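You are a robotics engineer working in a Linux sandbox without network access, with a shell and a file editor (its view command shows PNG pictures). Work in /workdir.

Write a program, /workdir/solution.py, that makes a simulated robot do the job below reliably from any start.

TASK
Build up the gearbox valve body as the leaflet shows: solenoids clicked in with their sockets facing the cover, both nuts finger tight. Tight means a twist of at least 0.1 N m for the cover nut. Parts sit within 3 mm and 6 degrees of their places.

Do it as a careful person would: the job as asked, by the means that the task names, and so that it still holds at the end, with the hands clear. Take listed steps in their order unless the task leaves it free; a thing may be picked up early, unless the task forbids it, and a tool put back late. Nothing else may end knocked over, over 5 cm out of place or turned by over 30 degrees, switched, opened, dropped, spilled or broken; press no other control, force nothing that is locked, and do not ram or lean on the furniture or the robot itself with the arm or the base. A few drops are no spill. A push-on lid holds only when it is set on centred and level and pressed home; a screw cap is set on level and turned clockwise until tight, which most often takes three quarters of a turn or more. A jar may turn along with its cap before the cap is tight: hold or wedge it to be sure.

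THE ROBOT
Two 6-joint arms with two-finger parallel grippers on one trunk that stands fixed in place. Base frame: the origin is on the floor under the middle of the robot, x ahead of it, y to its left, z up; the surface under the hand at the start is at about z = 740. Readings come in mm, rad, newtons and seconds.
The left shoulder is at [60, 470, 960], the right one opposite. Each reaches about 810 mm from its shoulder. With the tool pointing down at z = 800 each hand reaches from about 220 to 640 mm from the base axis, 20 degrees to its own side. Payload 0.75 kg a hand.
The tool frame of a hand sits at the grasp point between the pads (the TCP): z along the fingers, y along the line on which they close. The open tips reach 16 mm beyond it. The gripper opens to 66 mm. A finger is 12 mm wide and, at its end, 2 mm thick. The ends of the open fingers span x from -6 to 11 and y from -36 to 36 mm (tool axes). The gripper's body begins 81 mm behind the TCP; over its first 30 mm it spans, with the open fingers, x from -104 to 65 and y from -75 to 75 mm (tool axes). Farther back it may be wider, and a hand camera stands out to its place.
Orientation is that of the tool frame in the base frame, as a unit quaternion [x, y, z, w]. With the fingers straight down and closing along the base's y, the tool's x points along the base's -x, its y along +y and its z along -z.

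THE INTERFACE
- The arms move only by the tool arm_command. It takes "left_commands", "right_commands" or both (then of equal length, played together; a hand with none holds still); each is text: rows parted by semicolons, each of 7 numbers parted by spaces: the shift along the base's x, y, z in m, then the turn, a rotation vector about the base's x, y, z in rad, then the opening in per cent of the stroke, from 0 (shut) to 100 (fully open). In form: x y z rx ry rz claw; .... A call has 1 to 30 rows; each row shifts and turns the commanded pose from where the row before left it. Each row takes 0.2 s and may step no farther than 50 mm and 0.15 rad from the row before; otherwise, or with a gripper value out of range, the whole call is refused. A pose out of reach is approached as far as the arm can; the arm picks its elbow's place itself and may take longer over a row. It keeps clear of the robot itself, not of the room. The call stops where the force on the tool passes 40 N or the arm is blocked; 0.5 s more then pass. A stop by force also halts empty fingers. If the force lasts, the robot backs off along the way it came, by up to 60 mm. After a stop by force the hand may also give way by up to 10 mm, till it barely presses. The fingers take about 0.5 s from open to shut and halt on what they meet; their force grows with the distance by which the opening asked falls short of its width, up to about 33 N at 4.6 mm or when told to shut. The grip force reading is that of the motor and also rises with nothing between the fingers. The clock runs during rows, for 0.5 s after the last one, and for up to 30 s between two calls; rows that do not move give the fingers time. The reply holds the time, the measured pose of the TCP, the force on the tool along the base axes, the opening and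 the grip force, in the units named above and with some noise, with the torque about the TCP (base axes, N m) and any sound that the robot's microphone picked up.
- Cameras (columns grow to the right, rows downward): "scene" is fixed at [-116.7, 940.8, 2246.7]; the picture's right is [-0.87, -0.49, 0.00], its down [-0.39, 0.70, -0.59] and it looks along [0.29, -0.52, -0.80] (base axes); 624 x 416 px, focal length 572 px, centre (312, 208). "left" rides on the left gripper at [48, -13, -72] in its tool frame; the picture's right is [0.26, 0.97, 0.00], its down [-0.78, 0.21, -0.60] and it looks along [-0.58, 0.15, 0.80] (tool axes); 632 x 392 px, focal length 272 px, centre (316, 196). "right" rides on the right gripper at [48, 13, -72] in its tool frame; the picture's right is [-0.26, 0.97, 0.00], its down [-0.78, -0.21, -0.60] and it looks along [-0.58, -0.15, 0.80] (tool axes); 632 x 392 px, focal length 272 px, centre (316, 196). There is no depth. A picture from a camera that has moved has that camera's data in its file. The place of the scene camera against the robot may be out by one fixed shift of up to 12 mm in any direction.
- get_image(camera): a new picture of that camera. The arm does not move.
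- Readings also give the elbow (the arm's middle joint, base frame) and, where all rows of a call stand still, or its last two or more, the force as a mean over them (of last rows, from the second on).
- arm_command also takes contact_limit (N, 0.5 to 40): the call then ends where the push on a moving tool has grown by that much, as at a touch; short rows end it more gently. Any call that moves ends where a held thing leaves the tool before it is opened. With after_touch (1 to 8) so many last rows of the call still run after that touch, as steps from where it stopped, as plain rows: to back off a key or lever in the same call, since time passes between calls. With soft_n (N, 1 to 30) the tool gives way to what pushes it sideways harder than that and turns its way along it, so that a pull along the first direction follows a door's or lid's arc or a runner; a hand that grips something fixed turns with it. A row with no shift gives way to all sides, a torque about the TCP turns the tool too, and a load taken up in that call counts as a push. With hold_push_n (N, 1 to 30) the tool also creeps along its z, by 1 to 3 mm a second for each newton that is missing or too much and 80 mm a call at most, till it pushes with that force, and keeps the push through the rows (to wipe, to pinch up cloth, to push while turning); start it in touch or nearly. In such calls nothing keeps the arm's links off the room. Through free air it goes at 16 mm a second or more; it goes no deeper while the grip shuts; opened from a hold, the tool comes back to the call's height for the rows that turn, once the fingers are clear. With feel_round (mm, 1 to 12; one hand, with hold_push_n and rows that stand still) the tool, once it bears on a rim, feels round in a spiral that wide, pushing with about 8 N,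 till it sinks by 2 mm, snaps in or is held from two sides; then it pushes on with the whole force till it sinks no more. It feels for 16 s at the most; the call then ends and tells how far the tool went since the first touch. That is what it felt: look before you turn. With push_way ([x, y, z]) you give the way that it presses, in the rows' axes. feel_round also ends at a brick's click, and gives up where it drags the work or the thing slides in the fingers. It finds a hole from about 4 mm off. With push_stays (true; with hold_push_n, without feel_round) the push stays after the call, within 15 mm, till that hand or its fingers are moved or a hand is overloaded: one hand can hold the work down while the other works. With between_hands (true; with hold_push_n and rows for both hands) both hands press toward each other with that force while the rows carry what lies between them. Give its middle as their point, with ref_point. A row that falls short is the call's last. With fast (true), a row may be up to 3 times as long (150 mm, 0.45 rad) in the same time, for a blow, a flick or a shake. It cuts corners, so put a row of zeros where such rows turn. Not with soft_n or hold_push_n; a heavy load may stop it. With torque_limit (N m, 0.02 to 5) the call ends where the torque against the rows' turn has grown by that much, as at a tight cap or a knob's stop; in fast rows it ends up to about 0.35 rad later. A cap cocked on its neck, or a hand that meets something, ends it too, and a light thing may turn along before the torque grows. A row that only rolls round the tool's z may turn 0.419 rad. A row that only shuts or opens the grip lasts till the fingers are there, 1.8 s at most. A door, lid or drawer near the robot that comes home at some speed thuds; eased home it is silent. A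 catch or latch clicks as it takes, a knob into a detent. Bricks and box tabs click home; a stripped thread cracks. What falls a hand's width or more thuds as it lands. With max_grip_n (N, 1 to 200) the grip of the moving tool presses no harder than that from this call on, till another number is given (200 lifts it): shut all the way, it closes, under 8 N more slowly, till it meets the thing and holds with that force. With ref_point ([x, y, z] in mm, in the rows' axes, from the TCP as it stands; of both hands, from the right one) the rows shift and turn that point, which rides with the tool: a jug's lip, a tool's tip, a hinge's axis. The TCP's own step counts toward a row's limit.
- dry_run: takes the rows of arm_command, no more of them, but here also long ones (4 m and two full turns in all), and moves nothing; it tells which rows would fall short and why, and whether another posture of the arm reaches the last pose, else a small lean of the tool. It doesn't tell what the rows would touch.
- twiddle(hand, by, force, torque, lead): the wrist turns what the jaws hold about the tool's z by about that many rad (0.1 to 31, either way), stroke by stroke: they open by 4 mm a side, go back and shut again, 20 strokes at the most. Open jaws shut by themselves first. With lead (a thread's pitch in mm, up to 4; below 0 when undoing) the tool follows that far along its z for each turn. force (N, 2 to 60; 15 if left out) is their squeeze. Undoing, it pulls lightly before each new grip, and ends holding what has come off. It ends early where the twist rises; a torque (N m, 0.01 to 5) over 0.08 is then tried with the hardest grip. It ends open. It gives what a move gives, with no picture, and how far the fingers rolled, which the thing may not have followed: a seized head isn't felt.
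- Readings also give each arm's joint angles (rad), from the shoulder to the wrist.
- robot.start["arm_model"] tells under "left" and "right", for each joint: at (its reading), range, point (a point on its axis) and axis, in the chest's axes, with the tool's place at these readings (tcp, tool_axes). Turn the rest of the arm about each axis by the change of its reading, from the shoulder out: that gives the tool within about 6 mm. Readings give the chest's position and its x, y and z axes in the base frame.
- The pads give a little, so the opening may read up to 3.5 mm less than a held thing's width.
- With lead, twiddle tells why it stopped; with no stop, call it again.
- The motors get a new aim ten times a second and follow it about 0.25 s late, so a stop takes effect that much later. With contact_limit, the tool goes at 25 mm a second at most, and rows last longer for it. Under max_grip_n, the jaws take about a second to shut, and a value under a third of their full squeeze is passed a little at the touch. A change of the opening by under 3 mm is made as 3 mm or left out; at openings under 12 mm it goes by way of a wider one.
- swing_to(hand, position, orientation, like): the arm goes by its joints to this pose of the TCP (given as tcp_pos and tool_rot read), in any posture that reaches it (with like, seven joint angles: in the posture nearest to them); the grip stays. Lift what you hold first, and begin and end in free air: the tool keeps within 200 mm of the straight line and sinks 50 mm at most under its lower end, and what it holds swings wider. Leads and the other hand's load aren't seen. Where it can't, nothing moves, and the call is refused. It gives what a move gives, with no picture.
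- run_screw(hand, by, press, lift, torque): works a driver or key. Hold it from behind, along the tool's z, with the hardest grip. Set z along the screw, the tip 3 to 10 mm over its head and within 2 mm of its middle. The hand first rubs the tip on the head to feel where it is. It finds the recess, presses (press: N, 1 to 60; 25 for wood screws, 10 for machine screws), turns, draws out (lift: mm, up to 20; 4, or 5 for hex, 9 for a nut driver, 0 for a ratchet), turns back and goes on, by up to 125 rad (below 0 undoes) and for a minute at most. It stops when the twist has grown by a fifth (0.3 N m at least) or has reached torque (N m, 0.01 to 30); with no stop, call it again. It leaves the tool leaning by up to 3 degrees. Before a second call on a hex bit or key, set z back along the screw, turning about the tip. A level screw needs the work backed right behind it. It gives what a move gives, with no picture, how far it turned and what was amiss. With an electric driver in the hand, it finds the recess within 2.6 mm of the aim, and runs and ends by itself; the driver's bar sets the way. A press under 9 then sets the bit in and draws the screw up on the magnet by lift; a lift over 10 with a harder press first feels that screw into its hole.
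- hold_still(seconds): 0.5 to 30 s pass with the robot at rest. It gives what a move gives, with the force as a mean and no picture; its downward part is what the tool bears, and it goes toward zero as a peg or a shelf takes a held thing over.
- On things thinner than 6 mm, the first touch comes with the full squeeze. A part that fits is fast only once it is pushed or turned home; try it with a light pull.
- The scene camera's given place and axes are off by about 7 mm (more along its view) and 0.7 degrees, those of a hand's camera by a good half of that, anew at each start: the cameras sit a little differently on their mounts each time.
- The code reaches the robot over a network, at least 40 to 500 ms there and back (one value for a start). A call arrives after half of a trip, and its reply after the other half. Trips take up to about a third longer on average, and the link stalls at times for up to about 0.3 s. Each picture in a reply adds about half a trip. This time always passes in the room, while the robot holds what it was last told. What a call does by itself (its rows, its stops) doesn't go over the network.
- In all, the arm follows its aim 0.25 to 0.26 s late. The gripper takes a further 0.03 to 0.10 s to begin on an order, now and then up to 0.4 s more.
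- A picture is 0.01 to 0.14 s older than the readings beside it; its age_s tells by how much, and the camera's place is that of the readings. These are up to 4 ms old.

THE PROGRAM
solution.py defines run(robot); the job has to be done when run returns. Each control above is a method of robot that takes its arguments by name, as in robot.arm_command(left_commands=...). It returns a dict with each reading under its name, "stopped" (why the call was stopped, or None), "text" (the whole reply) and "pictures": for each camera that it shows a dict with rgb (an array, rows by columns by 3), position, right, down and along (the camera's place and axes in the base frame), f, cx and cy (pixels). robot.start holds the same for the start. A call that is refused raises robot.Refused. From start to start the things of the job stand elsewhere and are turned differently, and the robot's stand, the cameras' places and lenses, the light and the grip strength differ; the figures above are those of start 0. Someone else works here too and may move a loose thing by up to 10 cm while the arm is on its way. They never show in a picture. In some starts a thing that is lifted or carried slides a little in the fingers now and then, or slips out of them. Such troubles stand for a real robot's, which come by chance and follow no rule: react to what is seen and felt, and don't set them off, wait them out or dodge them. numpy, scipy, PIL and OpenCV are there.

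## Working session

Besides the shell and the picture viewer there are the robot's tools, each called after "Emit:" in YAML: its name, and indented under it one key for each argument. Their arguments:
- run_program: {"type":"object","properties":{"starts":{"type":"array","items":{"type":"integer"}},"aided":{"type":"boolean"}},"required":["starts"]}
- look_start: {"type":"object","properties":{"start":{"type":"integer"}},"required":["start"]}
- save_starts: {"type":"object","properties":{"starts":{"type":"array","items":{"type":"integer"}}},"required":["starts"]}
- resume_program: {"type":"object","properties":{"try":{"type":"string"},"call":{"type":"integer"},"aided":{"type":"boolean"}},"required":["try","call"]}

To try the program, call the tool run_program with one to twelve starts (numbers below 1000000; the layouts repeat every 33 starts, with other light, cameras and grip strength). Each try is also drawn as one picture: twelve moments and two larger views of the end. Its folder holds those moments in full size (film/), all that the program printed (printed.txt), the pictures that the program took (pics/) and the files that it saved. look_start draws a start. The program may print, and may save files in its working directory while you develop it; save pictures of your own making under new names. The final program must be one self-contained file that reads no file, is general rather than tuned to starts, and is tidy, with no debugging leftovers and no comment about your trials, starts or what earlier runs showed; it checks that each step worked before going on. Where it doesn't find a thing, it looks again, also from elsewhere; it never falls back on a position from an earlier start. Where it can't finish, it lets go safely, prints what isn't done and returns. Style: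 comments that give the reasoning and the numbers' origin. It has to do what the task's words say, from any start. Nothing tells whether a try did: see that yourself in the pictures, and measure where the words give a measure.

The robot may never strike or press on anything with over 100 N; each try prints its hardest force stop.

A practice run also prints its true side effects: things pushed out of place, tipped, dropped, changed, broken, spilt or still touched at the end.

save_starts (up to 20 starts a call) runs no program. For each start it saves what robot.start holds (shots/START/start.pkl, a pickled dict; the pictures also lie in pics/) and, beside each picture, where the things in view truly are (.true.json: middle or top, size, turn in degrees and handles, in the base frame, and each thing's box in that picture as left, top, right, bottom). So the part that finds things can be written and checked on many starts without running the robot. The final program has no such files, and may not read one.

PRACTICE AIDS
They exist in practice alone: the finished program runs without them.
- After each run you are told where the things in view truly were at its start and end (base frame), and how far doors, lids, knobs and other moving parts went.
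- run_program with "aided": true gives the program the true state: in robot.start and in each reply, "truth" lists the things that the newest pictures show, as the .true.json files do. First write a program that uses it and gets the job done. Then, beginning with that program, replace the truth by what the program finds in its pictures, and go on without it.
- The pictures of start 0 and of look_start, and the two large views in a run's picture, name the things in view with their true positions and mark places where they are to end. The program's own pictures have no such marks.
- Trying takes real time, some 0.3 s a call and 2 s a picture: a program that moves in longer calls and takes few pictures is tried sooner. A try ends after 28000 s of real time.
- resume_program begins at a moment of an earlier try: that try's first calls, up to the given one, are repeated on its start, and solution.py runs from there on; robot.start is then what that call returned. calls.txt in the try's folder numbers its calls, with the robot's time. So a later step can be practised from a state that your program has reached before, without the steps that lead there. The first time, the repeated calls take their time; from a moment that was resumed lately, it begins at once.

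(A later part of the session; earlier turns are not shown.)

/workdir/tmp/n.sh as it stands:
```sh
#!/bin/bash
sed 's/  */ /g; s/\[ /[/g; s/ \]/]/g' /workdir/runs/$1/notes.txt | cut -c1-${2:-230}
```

```bash
cd /workdir; cat src/d_parts.py; cat src/b_vision.py
```

```text
# ---------------------------------------------------------------- the parts
# Each part has its origin in the middle of its top and z up. Sizes are fitted to hand camera pictures.

# Hue range (degrees), least and most saturation, least and most brightness against the wood's, all with the body
# taken as neutral grey. The wood itself has a hue of 32 and a saturation of 0.42.
PAINTS = {"orange": (10, 28, 0.6, 1, 0.3, 9), "yellow": (44, 62, 0.62, 1, 0.6, 9), "green": (110, 150, 0.35, 1, 0.2, 9),
          "blue": (205, 235, 0.45, 1, 0.2, 9), "red": (-20, 13, 0.33, 1, 0.25, 9), "purple": (245, 295, 0.25, 1, 0.2, 9),
          "brass": (35, 54, 0.5, 1, 0.2, 9), "mesh": (34, 48, 0.42, 1, 0.15, 0.62), "grey": (0, 360, 0, 0.22, 0.6, 9),
          "white": (0, 360, 0, 0.22, 0.8, 9), "black": (0, 360, 0, 0.16, 0.22, 0.6), "dark": (0, 360, 0, 1, 0, 0.55)}
# Sections of a finger: z, least and most x (tool axes), thickness. Read from side views by the other hand.
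FINGER = np.array([[-74, -22, 22, 24], [-48, -26, 28, 27], [-33, -21, 20, 22], [-9, -9.5, 14.6, 13], [16.3, -0.4, 9.4, 2.5]])
TILTS = np.arange(0, 46, 5) * DEG  # of the hand; tipped farther, the camera would lie lower than the fingertips


def painted(view, paint):
    if paint not in view.masks:
        hue, saturation, value = cv2.split(cv2.cvtColor(cv2.GaussianBlur(view.rgb, (0, 0), 0.6), cv2.COLOR_RGB2HSV))
        wood = (abs(hue - 32) < 5) & (abs(saturation - 0.42) < 0.08)
        value = value / (np.median(value[wood]) if wood.sum() > 3000 else np.percentile(value, 75))
        h0, h1, s0, s1, v0, v1 = PAINTS[paint]
        view.masks[paint] = (((hue - h0) % 360 <= h1 - h0) & (saturation >= s0) & (saturation <= s1)
                             & (value >= v0) & (value <= v1)).astype(np.float32)
    return view.masks[paint]


def post(x, y, radius, bottom, top, half=(0, 0)):
    """A solid: an upright cylinder, which half draws out to a block with round corners."""
    return (x, y, *half, radius, bottom, top)


def distances(points, solids):
    """How far each point lies outside the nearest of the solids (below zero inside)."""
    solids, p = np.asarray(solids, float), points[..., None, :]
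    d = abs(p[..., :2] - solids[:, :2]) - solids[:, 2:4]
    aside = np.linalg.norm(np.maximum(d, 0), axis=-1) + np.minimum(d.max(-1), 0) - solids[:, 4]
    above = np.maximum(p[..., 2] - solids[:, 6], solids[:, 5] - p[..., 2])
    return np.where((aside > 0) & (above > 0), np.hypot(aside, above), np.maximum(aside, above)).min(-1)


def finger_section(z):
    return [np.interp(z, FINGER[:, 0], FINGER[:, k]) for k in (1, 2, 3)]


def behind_fingers(view, places):
    """Which of the places the fingers hide."""
    p, eye = apply(inv(view.tool), places), apply(inv(view.tool), view.T[:3, 3])
    z = np.arange(-50.0, 16.4, 2.0)
    u = (z - eye[2]) / np.maximum(p[:, 2:] - eye[2], 1e-6)
    x, y = (eye[k] + u * (p[:, k:k + 1] - eye[k]) for k in (0, 1))
    low, high, thick = finger_section(z)
    inner = view.width / 2 + 0.1 * (16.3 - z)  # the fingers' edges are bevelled more and more away from the tips
    return ((u < 1) & (x > low - 1) & (x < high + 1) & (abs(y) > inner) & (abs(y) < view.width / 2 + thick + 0.5)).any(1)


def ring(z, radius, count=None, y=0.0):
    return circle(0, y, z, radius, count or int(12 + 1.6 * radius))


def rim(eye, z, radius, face=0):
    """What shows of a ring on a cylinder: all of it on an end that faces the eye (1 top, -1 bottom), else the near side."""
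    edges = ring(z, radius)
    return edges if face * (eye[2] - z) > 0 else edges[edges[:, :2] @ eye[:2] > radius * (1.5 * radius + 0.2 * np.hypot(*eye[:2]))]


def flanks(eye, path, radius):
    """The two silhouettes of a tube along a path of places and directions."""
    side = np.c_[radius * unit(np.cross(path[:, 3:], eye - path[:, :3])), np.zeros((len(path), 3))]
    return np.vstack([path + side, path - side])


def barrel(eye, radius, top, bottom):
    steep = abs(unit(eye)[2])
    return flanks(eye, line((0, 0, top), (0, 0, bottom), int(1 + (top - bottom) / 2.5 * np.sqrt(1 - steep ** 2))), radius)


def polygon(corners, z, count):
    return np.vstack([line((*a, z), (*b, z), count) for a, b in zip(corners, corners[1:])])


def spots(*points):
    return np.array(points, float)


class Kind:
    """What the parts of one sort share, and how they are found in pictures.

    outline(eye) lists their edges. marks are (points, paint, share): so many of the points show that paint (None:
    the part's own), or with a share below zero do not show it. period is the turn that leaves a part looking the
    same (0 if it is round). stored is the height of its top at the start and floor that of what it stands in or on.
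    The fingers come down with room to spare on each side, facing one of the azimuths, and take it where it is width
    wide, as far as depth below its top. It is pushed home with push newtons, if need be by fingertips span apart.
    """

    period, floor, azimuths, leans, pad, room, side = 0.0, TABLE, [0.0], [0.0], 4.3, 6.0, "right"
    push, span = 15.0, 4.0

    def __init__(self):
        self.name, self.solids = type(self).__name__.lower(), np.array(self.solids, float)
        self.height, self.grips = -self.solids[:, 5].min(), np.array(list(itertools.product(self.azimuths, TILTS, self.leans)))
        self.size = (abs(self.solids[:, :2]) + self.solids[:, 2:4] + self.solids[:, 4:5]).max()

    def turns(self):
        """The turns that make no difference to the part."""
        return np.arange(0, 2 * np.pi - 0.01, self.period or 15 * DEG)

    def hold(self, azimuth, tilt, lean):
        """The part's pose in the tool frame.

        Its axis crosses the pads 5 mm behind the tips, so at any tilt it leaves them near their lowest corner.
        """
        T = pointing(azimuth, tilt, lean) @ at(-self.pad, 0, -15 if lean else -11.4)
        tips = apply(T, list(itertools.product((-0.4, 9.4), (-self.width / 2 - self.room, self.width / 2 + self.room), [16.3])))[:, 2]
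        return inv(at(z=-min(self.depth + 30 * abs(lean), self.height - 2) - tips.min()) @ T)

    def edges(self, view, T, floor):
        """The edge points that neither the part itself, the floor round it nor the fingers hide."""
        eye = apply(inv(T), view.T[:3, 3])
        edges = np.vstack(self.outline(eye))
        rays = edges[:, None, :3] + unit(eye - edges[:, :3])[:, None] * np.arange(3, 40, 4.0)[:, None]
        places = apply(T, edges[:, :3])
        return edges[(distances(rays, self.solids).min(1) > -1.5) & (places[:, 2] > floor) & ~behind_fingers(view, places)]

    def likeness(self, view, paint, R, places, count=None):
        """How well the paints match (0 to 1) for a part that is turned by R, at each of the places."""
        score = np.ones(len(places))
        for points, own, share in self.marks[:count]:
            live = np.flatnonzero(score > 0.3)
            for some in np.array_split(live, len(live) // 30000 + 1) if len(live) else []:
                uv = view.project(places[some, None] + points[:, :3] @ R.T)
                shown = np.nan_to_num(sample(painted(view, own or paint), uv)).mean(1)
                score[some] *= np.minimum(1, shown / share if share > 0 else (shown - 1) / share)
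        return score

    def contrast(self, view, T, floor, R, places, blur):
        """How clearly the outline shows (0 to 1) at each of many poses near T, given by their turns and places."""
        edges = self.edges(view, T, floor)
        if len(edges) < 6:
            return np.zeros(len(places))
        normal = blur * edge_normals(view, T, edges)[2]
        uv = view.project(places[:, None] + edges[:, :3] @ np.swapaxes(R, -1, -2))
        step = np.nan_to_num(np.linalg.norm(sample(view.rgb, uv + normal) - sample(view.rgb, uv - normal), axis=2))
        return (step / (step + 30)).mean(1)

    def track(self, view, guess, cov, floor=-np.inf):
        """Fits the part near a guess. Random trials come first, as rings that lie close together trap a plain fit."""
        root, rng, best = np.linalg.cholesky(cov), np.random.default_rng(0), np.zeros(6)
        for scale, blur in ((1.0, 2.0), (0.35, 1.2)):
            trials = np.vstack([best, best + scale * rng.normal(size=(400, 6))])
            d = trials @ root.T
            R = Rotation.from_rotvec(d[:, 3:]).as_matrix() @ guess[:3, :3]
            score = self.contrast(view, nudge(guess, d[0]), floor, R, guess[:3, 3] + d[:, :3], blur)
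            best = trials[(score - 0.002 * (trials ** 2).sum(1)).argmax()]
        return Fit(view, view.rgb, lambda T: self.edges(view, T, floor), lambda slope, level: slope > 6, guess, cov, (3, 2, 2),
                   nudge(guess, root @ best))

    def sureness(self, view, paint, fit):
        """The quality of a fit from close by, where the fingers may hide some of the paint."""
        points, own, share = self.marks[0]
        places = apply(fit.T, points[:, :3])
        places = places[~behind_fingers(view, places) & view.shows(view.project(places))]
        shown = sample(painted(view, own or paint), view.project(places)[None]).mean() if len(places) else share
        return fit.share * min(1, shown / share + 0.4)

    def find(self, view, paint, top, floor, centre, radius):
        """Fits of the parts that stand with their tops at this height within radius of centre, the best first."""
        steps = np.arange(-radius, radius, 2.0)
        places = np.stack(np.meshgrid(steps + centre[0], steps + centre[1], [top]), -1).reshape(-1, 3)
        places = places[view.shows(view.project(places)) & (np.linalg.norm(places - view.T[:3, 3], axis=1) < 420)]
        # The first mark looks the same at any turn, so it can weed out places before turns are tried.
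        places = places[self.likeness(view, paint, np.eye(3), places, 1) > 0.5]
        turns = [rz(a) for a in (np.arange(0, self.period, min(0.25, 5 / self.size)) if self.period else [0.0])]
        scores = np.array([self.likeness(view, paint, R[:3, :3], places) for R in turns])
        fits = []
        while scores.size and scores.max() > 0.55 and len(fits) < 10:
            peak = places[scores.max(0).argmax()]
            near, options = np.linalg.norm(places - peak, axis=1) < self.size + 12, []
            for R, score in zip(turns, scores):
                live = np.flatnonzero(near & (score > 0.4))
                if len(live):
                    value = self.contrast(view, at(*peak) @ R, floor, R[:3, :3], places[live], 1.5) * np.sqrt(score[live])
                    options.append((value.max(), at(*places[live[value.argmax()]]) @ R))
            guess = max(options, key=lambda option: option[0])[1]
            fit = self.track(view, guess, spread(2, 2, 1.2, 0.005, 0.005, 3 / self.size if self.period else 0.01), floor)
            fit.quality = fit.share * self.likeness(view, paint, fit.T[:3, :3], fit.T[None, :3, 3])[0]
            fits.append(fit)
            scores[:, near & (np.linalg.norm(places - guess[:3, 3], axis=1) < self.size + 12) | (places == peak).all(1)] = 0
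        return sorted(fits, key=lambda fit: -fit.quality)


class Solenoid(Kind):
    """The socket points along -x."""

    period, stored, floor = 2 * np.pi, TABLE + 74, TABLE + 30
    width, depth, azimuths = 28, 18, np.arange(-20, 21, 5) * DEG  # turned farther, a pad meets the socket
    side, push, span = "left", 28.0, 8.0
    solids = [post(0, 0, 14, -44, 0), post(0, 0, 8, -66, 0), post(-14, 0, 1, -18, 0, (7.6, 6.6))]
    marks = [(ring(0, 10, 12), None, 0.95), (spots((-19, 5, 0), (-19, -5, 0), (-15, 0, 0)), None, 0.95),
             (np.vstack([ring(0, 17, 12)[[0, 1, 2, 3, 9, 10, 11], :3], spots((-19, 12, 0), (-19, -12, 0), (-26, 0, 0))]), None, -0.75)]

    def outline(self, eye):
        """The cap with its socket, the brass can under it, and the stem with two black seals."""
        top = ring(0, 12.6, 44)
        edges = [top[top[:, 0] > -9.5], polygon([(-13, 7.7), (-23, 7.7), (-23, -7.7), (-13, -7.7)], 0.5, 5), barrel(eye, 13.7, -2, -42),
                 rim(eye, -26.7, 13.7), rim(eye, -42.4, 13.5), barrel(eye, 7.8, -46, -64), rim(eye, -65.6, 7.5)]
        edges += [rim(eye, z, 8) for z in (-50.7, -58.6, -60.5)]
        if eye[0] < -35:  # the black face of the socket shows
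            edges += [line((-23.2, -5, z), (-23.2, 5, z), 5) for z in (-3, -14)] + [line((-23.2, y, -4), (-23.2, y, -13), 4) for y in (-5.9, 5.9)]
        return edges


class Screen(Kind):
    stored, floor, width, depth = TABLE + 46, TABLE + 18, 14, 12
    solids = [post(0, 0, 7, -40, 0)]
    marks = [(ring(0, 4, 8), None, 0.95), (ring(-19, 5, 16), "mesh", 0.25), (ring(-19, 14, 16), "mesh", -0.85)]

    def outline(self, eye):
        return [rim(eye, -1.1, 6.85, 1), barrel(eye, 6.95, -1, -38), rim(eye, -13.4, 6.9), rim(eye, -34.3, 6.9), rim(eye, -38.8, 6.85, -1)]


class Pipe(Kind):
    """A bow with its feet 44 mm apart along y."""

    period, stored, floor, width, depth, azimuths = np.pi, TABLE + 59, TABLE + 18, 10, 13, [np.pi / 2]
    push, span = 12.0, 14.0
    solids = [post(0, 0, 5, -10, 0, (0, 22)), post(0, -22, 5, -53, 0), post(0, 22, 5, -53, 0)]
    marks = [(ring(-5, 2, 6), None, 0.3),
             (spots(*itertools.product((-2, 2), range(-14, 15, 4), [-5]), *itertools.product((-2, 2), (-22, 22), (-13, -20, -27))), None, 0.7),
             (spots(*itertools.product((-9, 9), (-10, 0, 10), [-5]), (0, 33, -5), (0, -33, -5)), None, -0.8)]

    def outline(self, eye):
        a = (np.arange(5) + 0.5) * np.pi / 10
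        bend = np.stack([0 * a, 10.5 + 11.5 * np.cos(a), -16.5 + 11.5 * np.sin(a), 0 * a, -np.sin(a), np.cos(a)], 1)
        half = np.vstack([line((0, 22, -52), (0, 22, -16.5), 12), bend, line((0, 10.5, -5), (0, 0, -5), 4)])
        feet = [ring(-53, 5, 16, y) for y in (-22, 22)]
        return ([flanks(eye, np.vstack([half, half * [1, -1, 1, 1, -1, 1]]), 4.9)]
                + [foot[np.cross(foot[:, 3:], [0, 0, 1]) @ unit(eye - foot[0, :3]) > 0.2] for foot in feet])


class Piston(Kind):
    stored, width, depth = TABLE + 24, 30, 8
    span = 23.5  # on its rim
    solids = [post(0, 0, 15, -24, 0)]
    marks = [(ring(0, 13, 16), None, 0.95), (ring(0, 18, 16), None, -0.9)]

    def outline(self, eye):
        return [rim(eye, 0, 15, 1), ring(0, 11.1), barrel(eye, 15, -1, -23), rim(eye, -17.2, 15), rim(eye, -20.3, 15)]


class Spring(Kind):
    stored, floor, width, depth = TABLE + 38, TABLE + 18, 18, 11
    push, span = 3.0, 13.0
    solids = [post(0, 0, 9, -32, 0)]
    marks = [(ring(0, 7.5, 12), None, 0.85), (ring(0, 12, 12), None, -0.7), (ring(-10, 7.5, 12), None, 0.5)]

    def outline(self, eye):
        return [rim(eye, -0.3, 8.5, 1), ring(-0.3, 6.7), barrel(eye, 8.8, -1, -31), rim(eye, -31.5, 8.7, -1)]


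class Cover(Kind):
    """It lies along y."""

    period, stored, width, depth, azimuths = np.pi, TABLE + 28, 44, 20, [np.pi / 2]
    leans, room = np.arange(-28, 29, 7) * DEG, 9.0  # far out, only a hand that leans across it gets there
    side, span = "left", 12.0
    solids = [post(0, 0, 4, -28, 0, (18, 86))]
    marks = [(ring(0, 10, 6), None, 0.9), (spots(*itertools.product((-17, 17), range(-84, 85, 24), [0])), None, 0.95),
             (spots(*itertools.product((-27, 27), (-70, 0, 70), [0]), (0, 95, 0), (0, -95, 0)), None, -0.8),
             (spots((0, 78, 0), (0, -78, 0)), None, -0.6)]

    def outline(self, eye):
        return ([line((x, -82, 0), (x, 82, 0), 36) for x in (-22, 22)] + [line((-15, y, 0), (15, y, 0), 10) for y in (-90, 90)]
                + [ring(0, 3.9, 20, y) for y in (-78, 78)] + [ring(1.3, 15.2, 20, y) for y in (-40, 0, 40)])


class Nut(Kind):
    """Two of its flats face along y."""

    period, stored, width, depth = np.pi / 3, TABLE + 13, 13, 9
    pad = 0.0  # it has to sit on the wrist's axis to be screwed on
    solids = [post(0, 0, 7.5, -13, 0), post(0, 0, 8.5, -13, -11)]
    marks = [(ring(0, 5.6, 12), None, 0.7), (ring(0, 1.8, 6), "dark", 0.7), (ring(0, 13, 12), None, -0.7)]

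    def outline(self, eye):
        corners = [(7.5 * np.cos(a), 7.5 * np.sin(a)) for a in np.arange(7) * np.pi / 3]
        return [ring(0, 4.2, 24), polygon(corners, 0, 3), rim(eye, -12.8, 8.45)]


SOLENOID, SCREEN, PIPE, PISTON, SPRING, COVER, NUT = Solenoid(), Screen(), Pipe(), Piston(), Spring(), Cover(), Nut()


# ---------------------------------------------------------------- fitting outlines to pictures

class View:
    """A picture together with the pose of its camera (x right, y down, z along), and the hand's pose and opening."""

    def __init__(self, rgb, f, centre, T, tool, width):
        self.rgb, self.f, self.centre, self.T = rgb.astype(np.float32), f, np.array(centre) - 0.5, T
        self.tool, self.width, self.masks = tool, width, {}

    def project(self, points):
        d = (points - self.T[:3, 3]) @ self.T[:3, :3]
        return self.centre + self.f * d[..., :2] / np.maximum(d[..., 2:], 1.0)

    def shows(self, uv):
        return ((uv > 2) & (uv < np.array(self.rgb.shape[1::-1]) - 3)).all(-1)

    def plan(self, image, z, corner, size, step):
        """The image as seen from above, taken to lie at height z; rows run along x and columns along y."""
        x, y = np.meshgrid(*(c + np.arange(0, s, step) for c, s in zip(corner, size)), indexing="ij")
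        return sample(image, self.project(np.stack([x, y, np.full_like(x, z)], -1)))


def sample(image, uv):
    uv = uv.astype(np.float32)
    return cv2.remap(image, uv[..., 0], uv[..., 1], cv2.INTER_LINEAR, borderValue=(np.nan,) * 4)


def circle(x, y, z, radius, count):
    """Edge points as rows of place and direction. Outlines run anticlockwise, seen from above, round the darker side."""
    a = np.arange(count) * 2 * np.pi / count
    c, s, o = np.cos(a), np.sin(a), np.zeros(count)
    return np.stack([x + radius * c, y + radius * s, z + o, -s, c, o], 1)


def line(a, b, count):
    a, b = np.array(a, float), np.array(b, float)
    return np.c_[a + np.outer((np.arange(count) + 0.5) / count, b - a), np.tile(unit(b - a), (count, 1))]


def backwards(edges):
    return edges * [1, 1, 1, -1, -1, -1]


def edge_normals(view, T, edges):
    """Places of the edge points, their pixels, and the picture's normals towards the brighter side."""
    places = apply(T, edges[:, :3])
    uv = view.project(places)
    along = unit(view.project(places + 0.1 * edges[:, 3:] @ T[:3, :3].T) - uv)
    return places, uv, along[:, ::-1] * [-1, 1]


def find_edges(image, uv, normal, reach):
    """The offset of the best edge along each normal, to a fraction of a pixel; its slope; the level behind it.

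    In a grey image only rising edges count, in a colour image any change does.
    """
    s = np.arange(-reach - 3, reach + 3.01, 0.5)
    rays = uv[:, None] + normal[:, None] * s[:, None]
    profile = sum(sample(image, rays + k * (normal[:, ::-1] * [1, -1])[:, None]) for k in (-1, 0, 1)) / 3
    slope, peaks = np.zeros_like(profile), np.zeros(profile.shape[:2])
    slope[:, 2:-2] = np.nan_to_num(profile[:, 4:] - profile[:, :-4] + profile[:, 3:-1] - profile[:, 1:-3]) / 3
    if image.ndim == 3:
        slope, profile = np.linalg.norm(slope, axis=2), profile[..., 0]
    peaks[:, 1:-1] = slope[:, 1:-1] * (slope[:, 1:-1] >= np.maximum(slope[:, 2:], slope[:, :-2]))
    peaks[:, abs(s) > reach] = 0
    i, j = np.arange(len(uv)), np.clip((peaks * np.exp(-0.5 * (s / reach) ** 2)).argmax(1), 1, len(s) - 2)
    a, b, c = slope[i, j - 1], peaks[i, j], slope[i, j + 1]
    offset = s[j] + 0.25 * np.clip((a - c) / (a - 2 * b + c - 1e-9), -1, 1)
    return offset, b, np.nan_to_num(profile[i, np.minimum(j + 6, len(s) - 1)])


def spread(*sigmas):
    """The covariance for these standard deviations of a pose (shifts and turns, as for nudge)."""
    return np.diag(np.square(sigmas))


class Fit:
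    """The pose T of a thing, from moving its outline onto the edges in a picture.

    outline(T) gives the edge points that show, in the thing's frame, good(slope, level) tells which measured edges
    count, and cov how far the pose may be off the guess. hits is the number of points that end within a pixel of
    an edge, share their part of those in the picture.
    """

    def __init__(self, view, image, outline, good, guess, cov, reaches, start=None):
        prior = np.linalg.inv(cov)
        self.T, self.cov, self.hits, self.share = guess if start is None else start, cov, 0, 0.0
        for reach in reaches:
            edges = outline(self.T)
            if len(edges) < 6:
                self.hits, self.share = 0, 0.0
                return
            _, uv, normal = edge_normals(view, self.T, edges)
            offset, slope, level = find_edges(image, uv, normal, reach)
            shown = view.shows(uv)
            ok = good(slope, level) & shown
            target, normal = (uv + normal * offset[:, None])[ok], normal[ok]
            for _ in range(4):
                places = apply(self.T, edges[ok, :3])
                d = apply(inv(view.T), places)
                miss = ((target - view.project(places)) * normal).sum(1)
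                g = (np.c_[normal, -(normal * d[:, :2]).sum(1) / d[:, 2]] * view.f / d[:, 2:]) @ view.T[:3, :3].T
                J = np.c_[g, np.cross(places - self.T[:3, 3], g)]
                # Neighbouring points share their errors, so each counts as if it were good to one pixel only.
                weighted = J / (1 + (miss * 4 / reach) ** 2)[:, None]
                self.cov = np.linalg.inv(weighted.T @ J + prior)
                self.T = nudge(self.T, self.cov @ (weighted.T @ miss - prior @ gap(guess, self.T)))
            self.hits = int((abs(miss) < 1).sum())
            self.share = self.hits / max(shown.sum(), 20)


def body_lines():
    """The body's outline and its five printed Z-shaped channels, each 2.8 mm wide."""
    (x0, x1), y = BODY_X, BODY_Y
    edges = [line((x1, y - 12, 0), (x1, 12 - y, 0), 40), line((x0, 12 - y, 0), (x0, y - 12, 0), 40),
             line((x0 + 12, y, 0), (x1 - 12, y, 0), 24), line((x1 - 12, -y, 0), (x0 + 12, -y, 0), 24)]
    for (_, y), bend in zip(SOLENOID_HOLES, (20, 13, 6, 20, 13)):
        for a, b in (((29, y), (bend + 3, y)), ((bend, y + 3), (bend, y + 15)), ((bend - 3, y + 18), (-2, y + 18))):
            middle = line((*a, 0), (*b, 0), int(np.hypot(*np.subtract(a, b)) / 3))
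            side = np.c_[1.39 * np.cross(middle[:, 3:], [0, 0, 1]), np.zeros((len(middle), 3))]
            edges += [middle + side, backwards(middle - side)]
    return np.vstack(edges)


BODY_LINES = body_lines()
BODY_RIMS = np.vstack([circle(x, y, 0, r, int(8 + 1.5 * r)) for x, y, r in HOLES])


def body_outline(eye):
    """Only the near half of a hole's rim is sharp: the far half runs into the lit chamfer."""
    near = (unit(eye - BODY_RIMS[:, :3]) * np.cross(BODY_RIMS[:, 3:], [0, 0, 1])).sum(1) > -0.1
    return np.vstack([BODY_LINES, BODY_RIMS[near]])


def bright_edge(slope, level):
    ok = slope > 0.04 * level + 2
    return ok & (level > 0.7 * np.percentile(level[ok], 70)) if ok.any() else ok


def fit_body(view, guess, cov, reaches, hidden=None):
    """In the blue channel the grey top is much brighter than the wood, the holes and the fingers."""
    edges = body_outline(apply(inv(guess), view.T[:3, 3]))
    edges = edges[~hidden(edges[:, :3])] if hidden else edges
    return Fit(view, view.rgb[..., 2].copy(), lambda T: edges, bright_edge, guess, cov, reaches)


def search_body(view):
    """Finds the body anywhere within 350 mm of the frame's origin by its pattern of dark holes."""
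    step, corner = 2.0, np.array([-350.0, -350.0])
    top = np.nan_to_num(np.log(view.plan(np.ascontiguousarray(view.rgb[..., 2]), 0, corner, (700, 700), step) + 25), nan=4.0)
    grid = np.stack(np.meshgrid(np.arange(-100, 101, step), np.arange(-160, 161, step), indexing="ij"), -1)
    guesses = []
    for yaw in np.arange(-21, 22, 3) * DEG:
        d = np.linalg.norm((grid @ rz(yaw)[:2, :2])[:, :, None] - HOLES[:, :2], axis=3) - HOLES[:, 2]
        round_it, inside = (d > 1) & (d < 7), d < -1
        score = cv2.filter2D(top, -1, (round_it / round_it.sum((0, 1)) - inside / inside.sum((0, 1))).sum(2))
        best = np.unravel_index(score.argmax(), score.shape)
        guesses.append((score[best], at(*(corner + step * np.array(best))) @ rz(yaw)))
    guesses.sort(key=lambda g: -g[0])
    fits = [fit_body(view, T, spread(40, 40, 40, 0.15, 0.15, 0.15), (12, 8, 6, 4, 3, 2)) for _, T in guesses[:4]]
    return max(fits, key=lambda fit: fit.hits)


def finger_edges():
    """The outline of the open fingers' last 25 mm (inner edge, tip, outer edge), fitted to hand camera pictures."""
    edges = []
    for side in (-1, 1):
        a, b, c = np.array([[-0.35, 33 * side, 16.3], [9.35, 33 * side, 16.3], [9.35, 35.5 * side, 16.3]])
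        inner, outer = np.array([[-0.36, 0.10 * side, -1], [0.21, 0.42 * side, -1]])
        finger = np.vstack([line(a + 25 * inner, a + 3 * inner, 14), line(a + [1.5, 0, 0], b - [1.5, 0, 0], 10),
                            line(c + 4 * outer, c + 25 * outer, 14)])
        edges.append(finger if side < 0 else backwards(finger))
    return np.vstack(edges)


def fit_fingers(view, image):
    """The tool's pose in a view whose camera stands at its nominal place in the tool frame."""
    edges = finger_edges()
    dim = np.log(image + 15)

    def contrast(T):
        _, uv, normal = edge_normals(view, T, edges)
        return np.nansum(np.minimum(sample(dim, (uv + 3 * normal)[None]) - sample(dim, (uv - 3 * normal)[None]), 0.4))

    guess = max((at(*d) for d in itertools.product(range(-10, 11, 2), range(-10, 11, 2), range(-12, 13, 4))), key=contrast)
    # The cameras' mounts are off by some millimetres but by less than half a degree.
    return Fit(view, image, lambda T: edges, lambda slope, level: slope > 4, guess, spread(8, 8, 8, 0.007, 0.007, 0.007), (8, 5, 3, 2))
```

```bash
cd /workdir; tmp/n.sh 019_start20 170 | grep -v '^ body\|^ hold' | head -150
```

```text
left 8 [-0. -1.88 1.08 31.62 16.16 -37.06 3.53 -2.85 -5.64 10.03 -2.2 0.63 6.47 55.03 0.53 8.63]
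survey left 300 [('sol', 'ora', 1.67, True), ('sol', 'blu', 1.42, True), ('sol', 'blu', 1.45, True), ('sol', 'gre', 0.95, True), ('sol', 'yel', 1.49, True), ('sol', 'yel'
right 8 [0. 7.5 1.41 -58.83 -16.02 6.02 1.62 -1.21 1.3 5.91 2.47 0.6 -12.52 60.81 4.09 20.18]
survey right -235 [('scr', 'bla', 1.24, True), ('spr', 'red', 1.07, True), ('spr', 'pur', 1.21, True), ('scr', 'bla', 1.09, True), ('pip', 'bra', 1.01, True), ('pip', 'br
cover grey left stop [-165. -40.] [90. 15. -7.] 1.85 180.0 180.0 call 60
 pick 62 128 0.91 0.91 [0.66 -0.59 -0.18 -0.1 0.07 -0.02]
 at [-0.27 0.07 -0.23 0.08 0.29 0.03]
 width 45.0 [0.04 0.22 -1.15 0. -0.02 -0.09]
 #67 t=109.9 arm_command stopped in row 8 (left hand): the arm was blocked; the commanded pose is now the measured one ['stopped in row 8 (left hand): the arm was blocked
 #68 t=111.2 swing_to stopped (left hand): the held thing left the tool; the commanded pose is now the measured one ['stopped (left hand): the held thing left the tool; t
ASTRAY the cover slipped out of the fingers
survey left 300 [('sol', 'ora', 1.64, True), ('sol', 'blu', 1.51, True), ('sol', 'blu', 1.47, True), ('sol', 'gre', 1.01, True), ('sol', 'yel', 1.49, True), ('sol', 'yel'
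cover grey left [-34.2 35.1] [90. 15. 0.] 1.64 180.0 180.0 call 81
 pick 83 123 0.9 0.9 [0.83 -0.37 0.55 -0.07 0.08 -0.02]
 at [-0.24 -0.91 -1.19 -0.23 -0.12 -0.1]
 width 43.7 [-0.04 -0.91 -1.29 -0.23 -0.12 -0.11]
 over 0 [-0.4 0.46 -2.48 0.38 0.38 -0.17] 573.33
 inside [-0.04 1.38 -10.19 0.05 0.37 -0.02] [0.6 0.3 -1.9]
 foot [0.5 1.08 -11.34] -10.19
 slide 25.16 13.16 0.0 [0.17 1.36 10.92] [2.1 -0.6 -2.2]
 slide 10.92 0.0 0.0 [0.54 1.18 0.41] [1.3 -0.1 -1.4]
 down [0.54 1.18 0.41 0.37 -0.07 0.02] [1.3 -0.1 -1.4]
 press 5.0 [0.44 1.56 -0.15 0.28 0.16 -0.02] [-4. 4.9 4.3] 43.7
 press 10.0 [0.55 1.55 -0.24 0.12 0.16 -0.01] [-2.7 3.4 11.8] 43.7
 press 15.0 [0.64 1.55 -0.34 0.2 0.24 -0.03] [-2.6 3.9 14.7] 43.7
 misfit 109 111 0.8 0.8 [0.03 0.24 -0.12 0.35 0.02 -0.08] 0.34
nut brass right stop [-165. 40.] [0. 25. 0.] 1.57 0.0 60.0 call 109
 pick 112 42 1.0 1.0 [-0.46 -0.21 -1.01 -0.01 0.01 -0.39]
 at [0.23 0.04 -0.02 -0.08 0.18 0.22]
 width 12.0 [-0.48 -1.31 -0.08 -0.53 0.41 0.24]
 set down [0.99 1.58 0.98 0.48 -0.46 -0.02]
nut brass left [-34.2 113.1] [0. 0. 0.] 0.02 -120.0 -60.0 call 127
 pick 130 51 1.0 1.0 [3.15 4.82 0.53 0.01 0.01 0.37]
 at [-0.53 -0.58 -0.33 -0.11 0.26 0.12]
 width 12.2 [0.08 -1.56 -0.75 -0.22 0.06 0.12]
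 over 0 [-0.22 0.7 -1.81 0.11 0.27 0.01] 553.39
 on [-0. 0.39 1.15] -0.25 [-1.2 0.9 13.] [0.17, 0.13, -0.11] 12.2
 #145 t=233.9 arm_command stopped in row 6 (left hand): the held thing left the tool; the commanded pose is now the measured one ['stopped in row 6 (left hand): the held 
 back [-10.35 -9.54 -5.2] 1.82 [2.3 -2.3 0.7] [0.05, 0.1, 0.05] 0.0
 forth [-11.62 -11.31 -7.51] -2.61 [0.9 -1.6 0.8] [-0.07, -0.02, 0.01] 0.0
 pull [1.11 -2.6 14.51] -2.61 [0.7 0.5 -3.3] [-0.11, -0.09, 0.01] 0.0
ASTRAY the nut slipped out of the fingers
survey right -235 [('scr', 'bla', 1.25, True), ('spr', 'red', 1.41, True), ('spr', 'pur', 0.93, True), ('scr', 'bla', 0.68, True), ('pip', 'bra', 1.01, True), ('pip', 'br
survey right -125 [('scr', 'bla', 2.38, True), ('spr', 'red', 2.47, True), ('spr', 'pur', 1.76, True), ('scr', 'bla', 2.37, True), ('pip', 'bra', 1.37, True), ('pip', 'br
survey right -345 [('scr', 'bla', 3.16, True), ('spr', 'red', 4.01, True), ('spr', 'pur', 2.78, True), ('scr', 'bla', 3.21, True), ('pip', 'bra', 3.17, True), ('pip', 'br
survey right -235 [('scr', 'bla', 4.38, True), ('spr', 'red', 5.06, True), ('spr', 'pur', 3.96, True), ('scr', 'bla', 5.09, True), ('pip', 'bra', 4.55, True), ('pip', 'br
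survey right -15 [('scr', 'bla', 4.96, True), ('spr', 'red', 5.06, True), ('spr', 'pur', 3.96, True), ('scr', 'bla', 5.09, True), ('pip', 'bra', 4.55, True), ('pip', 'bra
survey right -455 [('scr', 'bla', 5.6, True), ('spr', 'red', 5.88, True), ('spr', 'pur', 4.43, True), ('scr', 'bla', 6.38, True), ('pip', 'bra', 5.43, True), ('pip', 'bra
nut brass right stop [-165. 40.] [0. 5. 0.] 0.14 0.0 60.0 call 222
 pick 224 51 1.0 1.0 [-0.83 -0.34 0.09 0.01 0.01 -0.7]
 at [0.19 0.77 -1.02 -0.01 0.24 0.24]
 width 12.0 [0.19 0.77 -1.02 -0.01 0.24 0.24]
 set down [0.06 1.97 1.44 0.36 0.12 -0.06]
nut brass left [-34.2 113.1] [0. 0. 0.] 0.02 -120.0 -60.0 call 240
 pick 243 49 0.96 0.96 [0.35 4.76 0.06 0.01 -0. 0.15]
 at [0.78 0.06 -0.54 0.14 -0.01 0.09]
 width 12.0 [0.88 -0.24 -0.34 0.14 -0.01 0.09]
 over 0 [1.17 -0.33 5.04 -0.34 -0.36 0.05] 562.02
 #264 t=420.8 arm_command stopped in row 4 (left hand): the force on the tool passed its limit at 40 N (the readings are from after the stop); the commanded pose is now t
 on [1.04 -0.49 9.22] -0.24 [-0.6 0.8 5.3] [-0.03, 0.06, 0.01] 12.0
 back [-0.42 -1.02 12.] 2.62 [-6.8 6.6 -0.4] [-0.06, -0.1, -0.01] 12.0
 forth [0.62 -0.13 12.26] -2.62 [-6.4 5.9 -0.5] [-0.09, -0.07, -0.01] 12.0
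 pull [-4.54 1.84 24.05] -2.62 [-3.6 4.7 -0.4] [-0.06, -0.04, 0.0] 12.0
 over 0 [-0.25 -1.86 5.7 -0.56 -0.61 0.02] 562.5
 on [-0.06 -1.74 9.46] -0.23 [-5.7 2.8 31.4] [0.07, 0.31, 0.03] 12.0
 back [2.41 -4.54 9.98] 2.61 [-0.2 -1.8 21.3] [-0.08, 0.02, -0.05] 12.0
 forth [4.21 2.09 9.97] -2.62 [-7.9 7.2 24.1] [-0.19, -0.02, 0.0] 12.0
 pull [3.56 2.78 23.91] -2.63 [-5.3 4.2 -0.9] [-0.13, -0.05, -0.01] 12.0
 over 1.2 [4. 2.56 5.38 -0.52 -0.59 0.29] 562.79
 on [3.9 2.55 9.46] -0.24 [2.8 3.3 31.2] [0.15, 0.34, -0.02] 12.0
 back [-5.62 -7.2 10.15] 2.62 [-4.3 6.4 24.5] [0.14, -0.08, 0.04] 12.0
 forth [-0.6 -1.63 9.39] -2.62 [-3.3 8. 25.] [-0.02, -0.05, 0.07] 12.2
 pull [-14.53 -13.15 24.18] -2.63 [-6.2 6.9 -0.7] [-0.04, -0.11, -0.02] 12.0
 over 1.2 [-9.21 -9.81 0.91 -0.02 -0.47 -1.47] 562.21
 on [-9.6 -13.57 0.02] -0.23 [-7.9 -6.1 9.6] [0.16, 0.07, 0.04] 12.0
 back [-7.13 -15.38 -6.34] 2.59 [-2.3 -7.9 1.1] [-0.07, -0.06, -0.23] 12.0
 forth [16.68 18.65 -11.01] -2.62 [-4.9 6.5 0.9] [-0.03, -0.1, 0.0] 12.2
 pull [15.77 13.11 -2.56] -2.62 [1.5 -0.7 -1.6] [-0.06, -0.08, -0.02] 12.2
 over 1.2 [10.54 14.07 -2. -0.32 -0.05 1.92] 568.9
 on [12.92 15.8 -4.08] -0.23 [8.6 6.3 9.2] [-0.02, 0.13, 0.07] 12.0
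 back [-0.46 18.59 -8.81] 2.58 [-16.6 25.9 16.5] [-0.07, -0.18, -0.33] 12.2
 forth [14.1 22.61 -11.9] -2.61 [1.9 11.5 3.7] [0.03, -0.16, 0.09] 12.0
 pull [11.49 20.01 -6.06] -2.64 [6.7 5.2 -0.9] [0.05, 0.0, -0.06] 12.0
 over 0 [11.03 11.15 -0.45 -0.25 0.06 1.41] 566.73
 on [13.93 12.07 -1.76] -0.23 [10. 4.3 9.6] [-0.02, 0.18, 0.03] 12.0
 back [-0.28 17.24 -9.1] 2.58 [-14.9 23.4 12.7] [-0.04, -0.17, -0.28] 12.2
 forth [12.99 21.94 -12.25] -2.62 [-1.3 13.4 3.8] [-0.06, -0.18, 0.02] 12.0
 pull [11.67 21.24 -9.54] -2.62 [2.1 10.4 -4.3] [0.04, -0.11, 0.07] 12.0
 open [-10.98 -12.28 -4.13] 2.58 [5.2 -9.4 -3.2] [-0.12, -0.01, -0.32] 29.3
 shut [0.43 -1.54 1.65] 2.63 [-1.3 0.8 1.9] [-0.04, -0.05, 0.03] 12.2
 turned [1.37 0.54 -0.79] -2.62 [-5.1 5.4 0.6] [-0.22, -0.09, 0.02] 12.2
 open [-1.18 0.04 -0.68] 2.61 [-5.6 5.2 -0.1] [-0.05, -0.04, 0.02] 28.2
 shut [0.52 -1.45 3.79] 2.62 [-2.6 2.6 2.8] [0.0, -0.1, 0.0] 12.2
 turned [0.85 0.46 0.32] -2.62 [-4.1 3.1 1.5] [0.0, 0.07, 0.03] 12.2
 open [-0.68 -0.04 0.02] 2.61 [-7.2 6.7 0.3] [-0.06, -0.06, -0.01] 28.2
 shut [0.44 -2.35 2.75] 2.62 [4.3 -4.4 0.9] [0.0, -0.16, 0.02] 12.2
 turned [1.77 0.46 5.36] -2.62 [-0.9 1.8 -11.5] [-0.08, -0.02, 0.06] 12.2
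 open [0.62 -3.89 18.99] 2.61 [-5.7 6.3 0.1] [-0.06, -0.08, 0.01] 28.2
 shut [0.44 -1.44 1.37] 2.62 [1.9 -1.9 0.8] [0.0, -0.16, 0.0] 12.2
 turned [0.87 0.56 4.5] -2.62 [0.9 -0.5 -12.5] [-0.01, 0.0, 0.02] 12.0
 open [-0.08 -5.29 18.85] 2.61 [-7. 6.1 -0.9] [-0.06, -0.09, -0.03] 28.0
 shut [0.24 -1.26 0.24] 2.62 [1.4 -2. 0.6] [0.04, -0.07, 0.02] 12.2
 turned [0.66 0.69 4.69] -2.62 [-2.5 1.1 -12.5] [-0.08, -0.02, 0.03] 12.2
 open [1.13 -4.07 17.24] 2.61 [-1.8 2.8 0.1] [-0.07, -0.04, -0.02] 28.0
 shut [0.24 -0.86 2.17] 2.62 [-3.2 2.6 -0.6] [0.0, -0.19, -0.01] 12.2
 #423 t=633.3 arm_command stopped in row 6 (left hand): the held thing left the tool; the commanded pose is now the measured one ['stopped in row 6 (left hand): the held 
 turned [-11.77 -4.05 1.48] 1.02 [3. -4.2 2.] [0.05, 0.09, 0.01] 0.0
 misfit 427 42 1.0 1.0 [-0.12 -0.05 -0.71 0.01 -0.03 0.56] 1.11
ASTRAY no brass nut was found
survey right -235 [('scr', 'bla', 1.17, True), ('scr', 'bla', 1.34, True), ('spr', 'red', 1.15, True), ('spr', 'pur', 1.03, True), ('pip', 'bra', 0.96, True), ('pis', 'gr
survey right -125 [('scr', 'bla', 2.36, True), ('scr', 'bla', 3.27, True), ('spr', 'red', 2.04, True), ('spr', 'pur', 1.9, True), ('pip', 'bra', 1.37, True), ('pis', 'gre
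survey right -345 [('scr', 'bla', 3.01, True), ('scr', 'bla', 3.93, True), ('spr', 'red', 3.15, True), ('spr', 'pur', 2.85, True), ('pip', 'bra', 3.07, True), ('pis', 'gr
survey right -235 [('scr', 'bla', 4.1, True), ('scr', 'bla', 5.8, True), ('spr', 'red', 3.94, True), ('spr', 'pur', 4.06, True), ('pip', 'bra', 4.25, True), ('pis', 'gre'
survey right -15 [('scr', 'bla', 4.6, True), ('scr', 'bla', 5.8, True), ('spr', 'red', 3.94, True), ('spr', 'pur', 4.61, True), ('pip', 'bra', 4.25, True), ('pis', 'gre',
survey right -455 [('scr', 'bla', 5.2, True), ('scr', 'bla', 7.16, True), ('spr', 'red', 5.04, True), ('spr', 'pur', 5.12, True), ('pip', 'bra', 5.29, True), ('pis', 'gre
ASTRAY no brass nut was found
survey right -235 [('scr', 'bla', 1.27, True), ('spr', 'red', 1.14, True), ('spr', 'pur', 1.11, True), ('scr', 'bla', 1.18, True), ('pip', 'bra', 0.89, True), ('pis', 'gr
survey right -125 [('scr', 'bla', 2.5, True), ('spr', 'red', 2.03, True), ('spr', 'pur', 1.89, True), ('scr', 'bla', 2.92, True), ('pip', 'bra', 1.29, True), ('pip', 'bra
survey right -345 [('scr', 'bla', 3.57, True), ('spr', 'red', 3.26, True), ('spr', 'pur', 2.92, True), ('scr', 'bla', 3.76, True), ('pip', 'bra', 1.29, False), ('pip', 'b
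survey right -235 [('scr', 'bla', 4.42, True), ('spr', 'red', 4.14, True), ('spr', 'pur', 3.78, True), ('scr', 'bla', 5.64, True), ('pip', 'bra', 1.84, False), ('pip', 'b
survey right -15 [('scr', 'bla', 5.03, True), ('spr', 'red', 4.14, True), ('spr', 'pur', 4.18, True), ('scr', 'bla', 5.64, True), ('pip', 'bra', 1.84, False), ('pip', 'br
nut brass left stop [-165. 40.] [0. 15. 0.] 40.08 -120.0 -60.0 call 560
 pick 563 26 0.51 0.51 [1.23 1.77 0.57 -0. -0. -0.99]
 at [-0.96 0.67 -1.06 -0.3 -0.28 0.27]
 width 14.7 [-0.76 0.86 -1.06 -0.29 -0.3 0.11]
 #573 t=867.5 arm_command stopped in row 21 (left hand): the held thing left the tool; the commanded pose is now the measured one ['stopped in row 21 (left hand): the hel
ASTRAY the nut slipped out of the fingers
survey right -235 [('scr', 'bla', 1.18, True), ('scr', 'bla', 1.04, True), ('spr', 'red', 1.32, True), ('spr', 'pur', 1.04, True), ('nut', 'bra', 0.58, True), ('pip', 'br
nut brass right [-34.2 -42.9] [0. 0. 0.] 1.43 60.0 60.0 call 587
 pick 589 49 0.96 0.96 [-1.32 -4.53 0.22 -0.01 -0.02 -0.24]
 at [-0.26 0.19 2.29 -0.09 0.28 -0.08]
 width 12.2 [-0.75 -0.5 1.91 -0.18 0.21 0.34]
 over 0 [-0.31 0.61 -0.32 -0.5 0.36 0.13] 575.61
 on [2.1 3.02 -0.78] -0.27 [2.3 1.7 11.6] [-0.26, 0.05, -0.02] 12.0
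 back [-4.56 5.67 -0.91] -2.64 [-3.4 -0.7 10.5] [-0.17, 0.02, -0.05] 12.2
 forth [1.32 0.37 -4.14] 2.58 [-4.7 -3.6 7.1] [0.02, -0.25, 0.02] 12.2
 pull [0.78 -0.02 0.77] 2.61 [-2.1 -1.8 -15.7] [0.12, -0.06, -0.02] 12.2
 open [0.27 2.9 0.73] -2.64 [3.1 3. 0.4] [-0.05, 0.1, 0.01] 28.2
 shut [0.72 0.63 0.16] -2.63 [5.7 7.1 -1.1] [-0.03, 0.02, 0.02] 12.0
 turned [0.9 1.6 1.7] 2.58 [1.3 0.8 -4.7] [0.14, -0.07, 0.01] 12.0
 open [-0.11 1.7 6.32] -2.64 [-3.3 -2.8 -1.7] [0.03, -0.06, 0.01] 28.0
 shut [0.24 0.56 1.69] -2.62 [2.6 2.7 -0.3] [0.15, -0.04, 0.03] 12.2
 turned [0.82 2.22 5.34] 2.58 [-3.5 -4.5 -14.5] [0.16, -0.11, 0.05] 12.0
 open [-1.39 0.38 6.88] -2.64 [-1.1 -2. -1.6] [0.08, -0.12, 0.03] 28.0
 shut [0.16 0.69 3.2] -2.62 [-0.1 -0.7 0.7] [0.12, -0.03, 0.0] 12.2
 turned [0.64 1.02 4.04] 2.58 [-2.4 -2.7 -7.4] [0.03, -0.03, 0.04] 12.0
 open [1.9 1.56 10.78] -2.65 [-3.7 -4.2 -1.6] [0.06, -0.09, 0.0] 28.0
 shut [0.24 0.77 -1.17] -2.62 [-0.8 -0.4 1.4] [-0.04, 0.02, -0.01] 12.2
 turned [0.99 0.58 -2.34] 2.58 [4.6 3.3 8.5] [-0.19, 0.07, 0.04] 12.0
 open [2.03 -2.18 -4.26] -2.65 [-1.3 -2.4 -0.2] [-0.07, -0.01, 0.01] 28.0
```

```bash
cd /workdir; cat tmp/j.py; tmp/n.sh 019_start20 150 | grep -v '^ body\|^ hold\|^survey' | tail -45
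```

```text
from d import *
class _R: pass
def replay(run,L=None):
    """yields per call: (n, arm name, aim q, measured q, rows, reply)"""
    L=L or log(run); first=next(e[4] for e in L if e[0]=='call')
    r=_R(); r.start=first; A={n:Arm(r,n) for n in ('left','right')}; C={}; out=[]
    for e in L:
        if e[0]!='call': continue
        k,kw,rep=e[2:5]
        if k=='swing_to': n=kw['hand']; C[n]=pose(Rotation.from_quat(kw['orientation']).as_matrix(),kw['position']); rows=0
        elif k=='arm_command':
            n='left' if 'left_commands' in kw else 'right'; R=np.array([[float(x) for x in row.split()] for row in kw[n+'_commands'].split(';')]); rows=len(R)
            for row in R: C[n]=nudge(C[n],row[:6]*[1000,1000,1000,1,1,1])
        elif k=='twiddle': n=kw['hand']; rows=-1
        else: continue
        A[n].read(rep); aim=A[n].unchain(C[n])[0]
        out.append((e[1],n,aim,A[n].q.copy(),rows,rep))
        if rep['stopped']: C[n]=A[n].chain(A[n].q)
    return out,A
if __name__=='__main__':
    out,A=replay(sys.argv[1]); np.set_printoptions(precision=1)
    for a,b in zip(sys.argv[2::2],sys.argv[3::2]):
        last=None
        for n,name,aim,q,rows,rep in out:
            if int(a)<=n<=int(b):
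                if last is not None: print(n,rows,'daim',(aim-last[0])*1e3,'dq',(q-last[1])*1e3,'aim-q',(aim-q)*1e3,'dtcp',np.array(rep[name+'_tcp_pos'])-last[2])
                else: print('q',np.round(q,2).tolist(),'up',lead(q,np.ones(6))*1e3,'down',lead(q,-np.ones(6))*1e3)
                last=aim,q,np.array(rep[name+'_tcp_pos'])
 shut [0.24 -0.86 2.17] 2.62 [-3.2 2.6 -0.6] [0.0, -0.19, -0.01] 12.2
 #423 t=633.3 arm_command stopped in row 6 (left hand): the held thing left the tool; the commanded pose is now the measured one ['stopped in row 6 (l
 turned [-11.77 -4.05 1.48] 1.02 [3. -4.2 2.] [0.05, 0.09, 0.01] 0.0
 misfit 427 42 1.0 1.0 [-0.12 -0.05 -0.71 0.01 -0.03 0.56] 1.11
ASTRAY no brass nut was found
ASTRAY no brass nut was found
nut brass left stop [-165. 40.] [0. 15. 0.] 40.08 -120.0 -60.0 call 560
 pick 563 26 0.51 0.51 [1.23 1.77 0.57 -0. -0. -0.99]
 at [-0.96 0.67 -1.06 -0.3 -0.28 0.27]
 width 14.7 [-0.76 0.86 -1.06 -0.29 -0.3 0.11]
 #573 t=867.5 arm_command stopped in row 21 (left hand): the held thing left the tool; the commanded pose is now the measured one ['stopped in row 21 
ASTRAY the nut slipped out of the fingers
nut brass right [-34.2 -42.9] [0. 0. 0.] 1.43 60.0 60.0 call 587
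 pick 589 49 0.96 0.96 [-1.32 -4.53 0.22 -0.01 -0.02 -0.24]
 at [-0.26 0.19 2.29 -0.09 0.28 -0.08]
 width 12.2 [-0.75 -0.5 1.91 -0.18 0.21 0.34]
 over 0 [-0.31 0.61 -0.32 -0.5 0.36 0.13] 575.61
 on [2.1 3.02 -0.78] -0.27 [2.3 1.7 11.6] [-0.26, 0.05, -0.02] 12.0
 back [-4.56 5.67 -0.91] -2.64 [-3.4 -0.7 10.5] [-0.17, 0.02, -0.05] 12.2
 forth [1.32 0.37 -4.14] 2.58 [-4.7 -3.6 7.1] [0.02, -0.25, 0.02] 12.2
 pull [0.78 -0.02 0.77] 2.61 [-2.1 -1.8 -15.7] [0.12, -0.06, -0.02] 12.2
 open [0.27 2.9 0.73] -2.64 [3.1 3. 0.4] [-0.05, 0.1, 0.01] 28.2
 shut [0.72 0.63 0.16] -2.63 [5.7 7.1 -1.1] [-0.03, 0.02, 0.02] 12.0
 turned [0.9 1.6 1.7] 2.58 [1.3 0.8 -4.7] [0.14, -0.07, 0.01] 12.0
 open [-0.11 1.7 6.32] -2.64 [-3.3 -2.8 -1.7] [0.03, -0.06, 0.01] 28.0
 shut [0.24 0.56 1.69] -2.62 [2.6 2.7 -0.3] [0.15, -0.04, 0.03] 12.2
 turned [0.82 2.22 5.34] 2.58 [-3.5 -4.5 -14.5] [0.16, -0.11, 0.05] 12.0
 open [-1.39 0.38 6.88] -2.64 [-1.1 -2. -1.6] [0.08, -0.12, 0.03] 28.0
 shut [0.16 0.69 3.2] -2.62 [-0.1 -0.7 0.7] [0.12, -0.03, 0.0] 12.2
 turned [0.64 1.02 4.04] 2.58 [-2.4 -2.7 -7.4] [0.03, -0.03, 0.04] 12.0
 open [1.9 1.56 10.78] -2.65 [-3.7 -4.2 -1.6] [0.06, -0.09, 0.0] 28.0
 shut [0.24 0.77 -1.17] -2.62 [-0.8 -0.4 1.4] [-0.04, 0.02, -0.01] 12.2
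 turned [0.99 0.58 -2.34] 2.58 [4.6 3.3 8.5] [-0.19, 0.07, 0.04] 12.0
 open [2.03 -2.18 -4.26] -2.65 [-1.3 -2.4 -0.2] [-0.07, -0.01, 0.01] 28.0
 shut [1.14 0.98 1.17] -2.62 [3.4 2.9 0.1] [0.02, -0.05, 0.01] 12.2
 turned [0.79 2.44 4.53] 2.58 [-1.8 -1.9 -10.1] [0.09, -0.14, 0.02] 12.0
 open [2. 2.57 14.84] -2.65 [-4. -4.5 -0.6] [0.03, -0.04, -0.01] 28.0
 shut [1.32 1.14 -0.09] -2.63 [6. 5. 0.3] [-0.06, 0.09, 0.03] 12.2
 turned [0.86 1.9 2.51] 2.58 [0.7 0.1 -12.6] [0.01, 0.04, 0.01] 12.0
 open [-0.96 4.02 8.64] -2.64 [-2.3 -3.5 -0.8] [0.12, -0.04, -0.01] 28.0
 shut [0.51 0.76 2.12] -2.62 [-2.6 -3.7 -3.3] [0.1, -0.01, 0.02] 12.0
 #672 t=1019.5 arm_command stopped in row 16 (right hand): the held thing left the tool; the commanded pose is now the measured one ['stopped in row 1
 turned [0.45 3.49 13.86] 1.84 [-2.2 -2.6 0.2] [0.05, -0.05, -0.01] 0.0
 misfit 676 50 1.0 1.0 [-0.09 -0.36 0.23 0.16 -0.02 -17.63] 1.18
cpu 77.4
```

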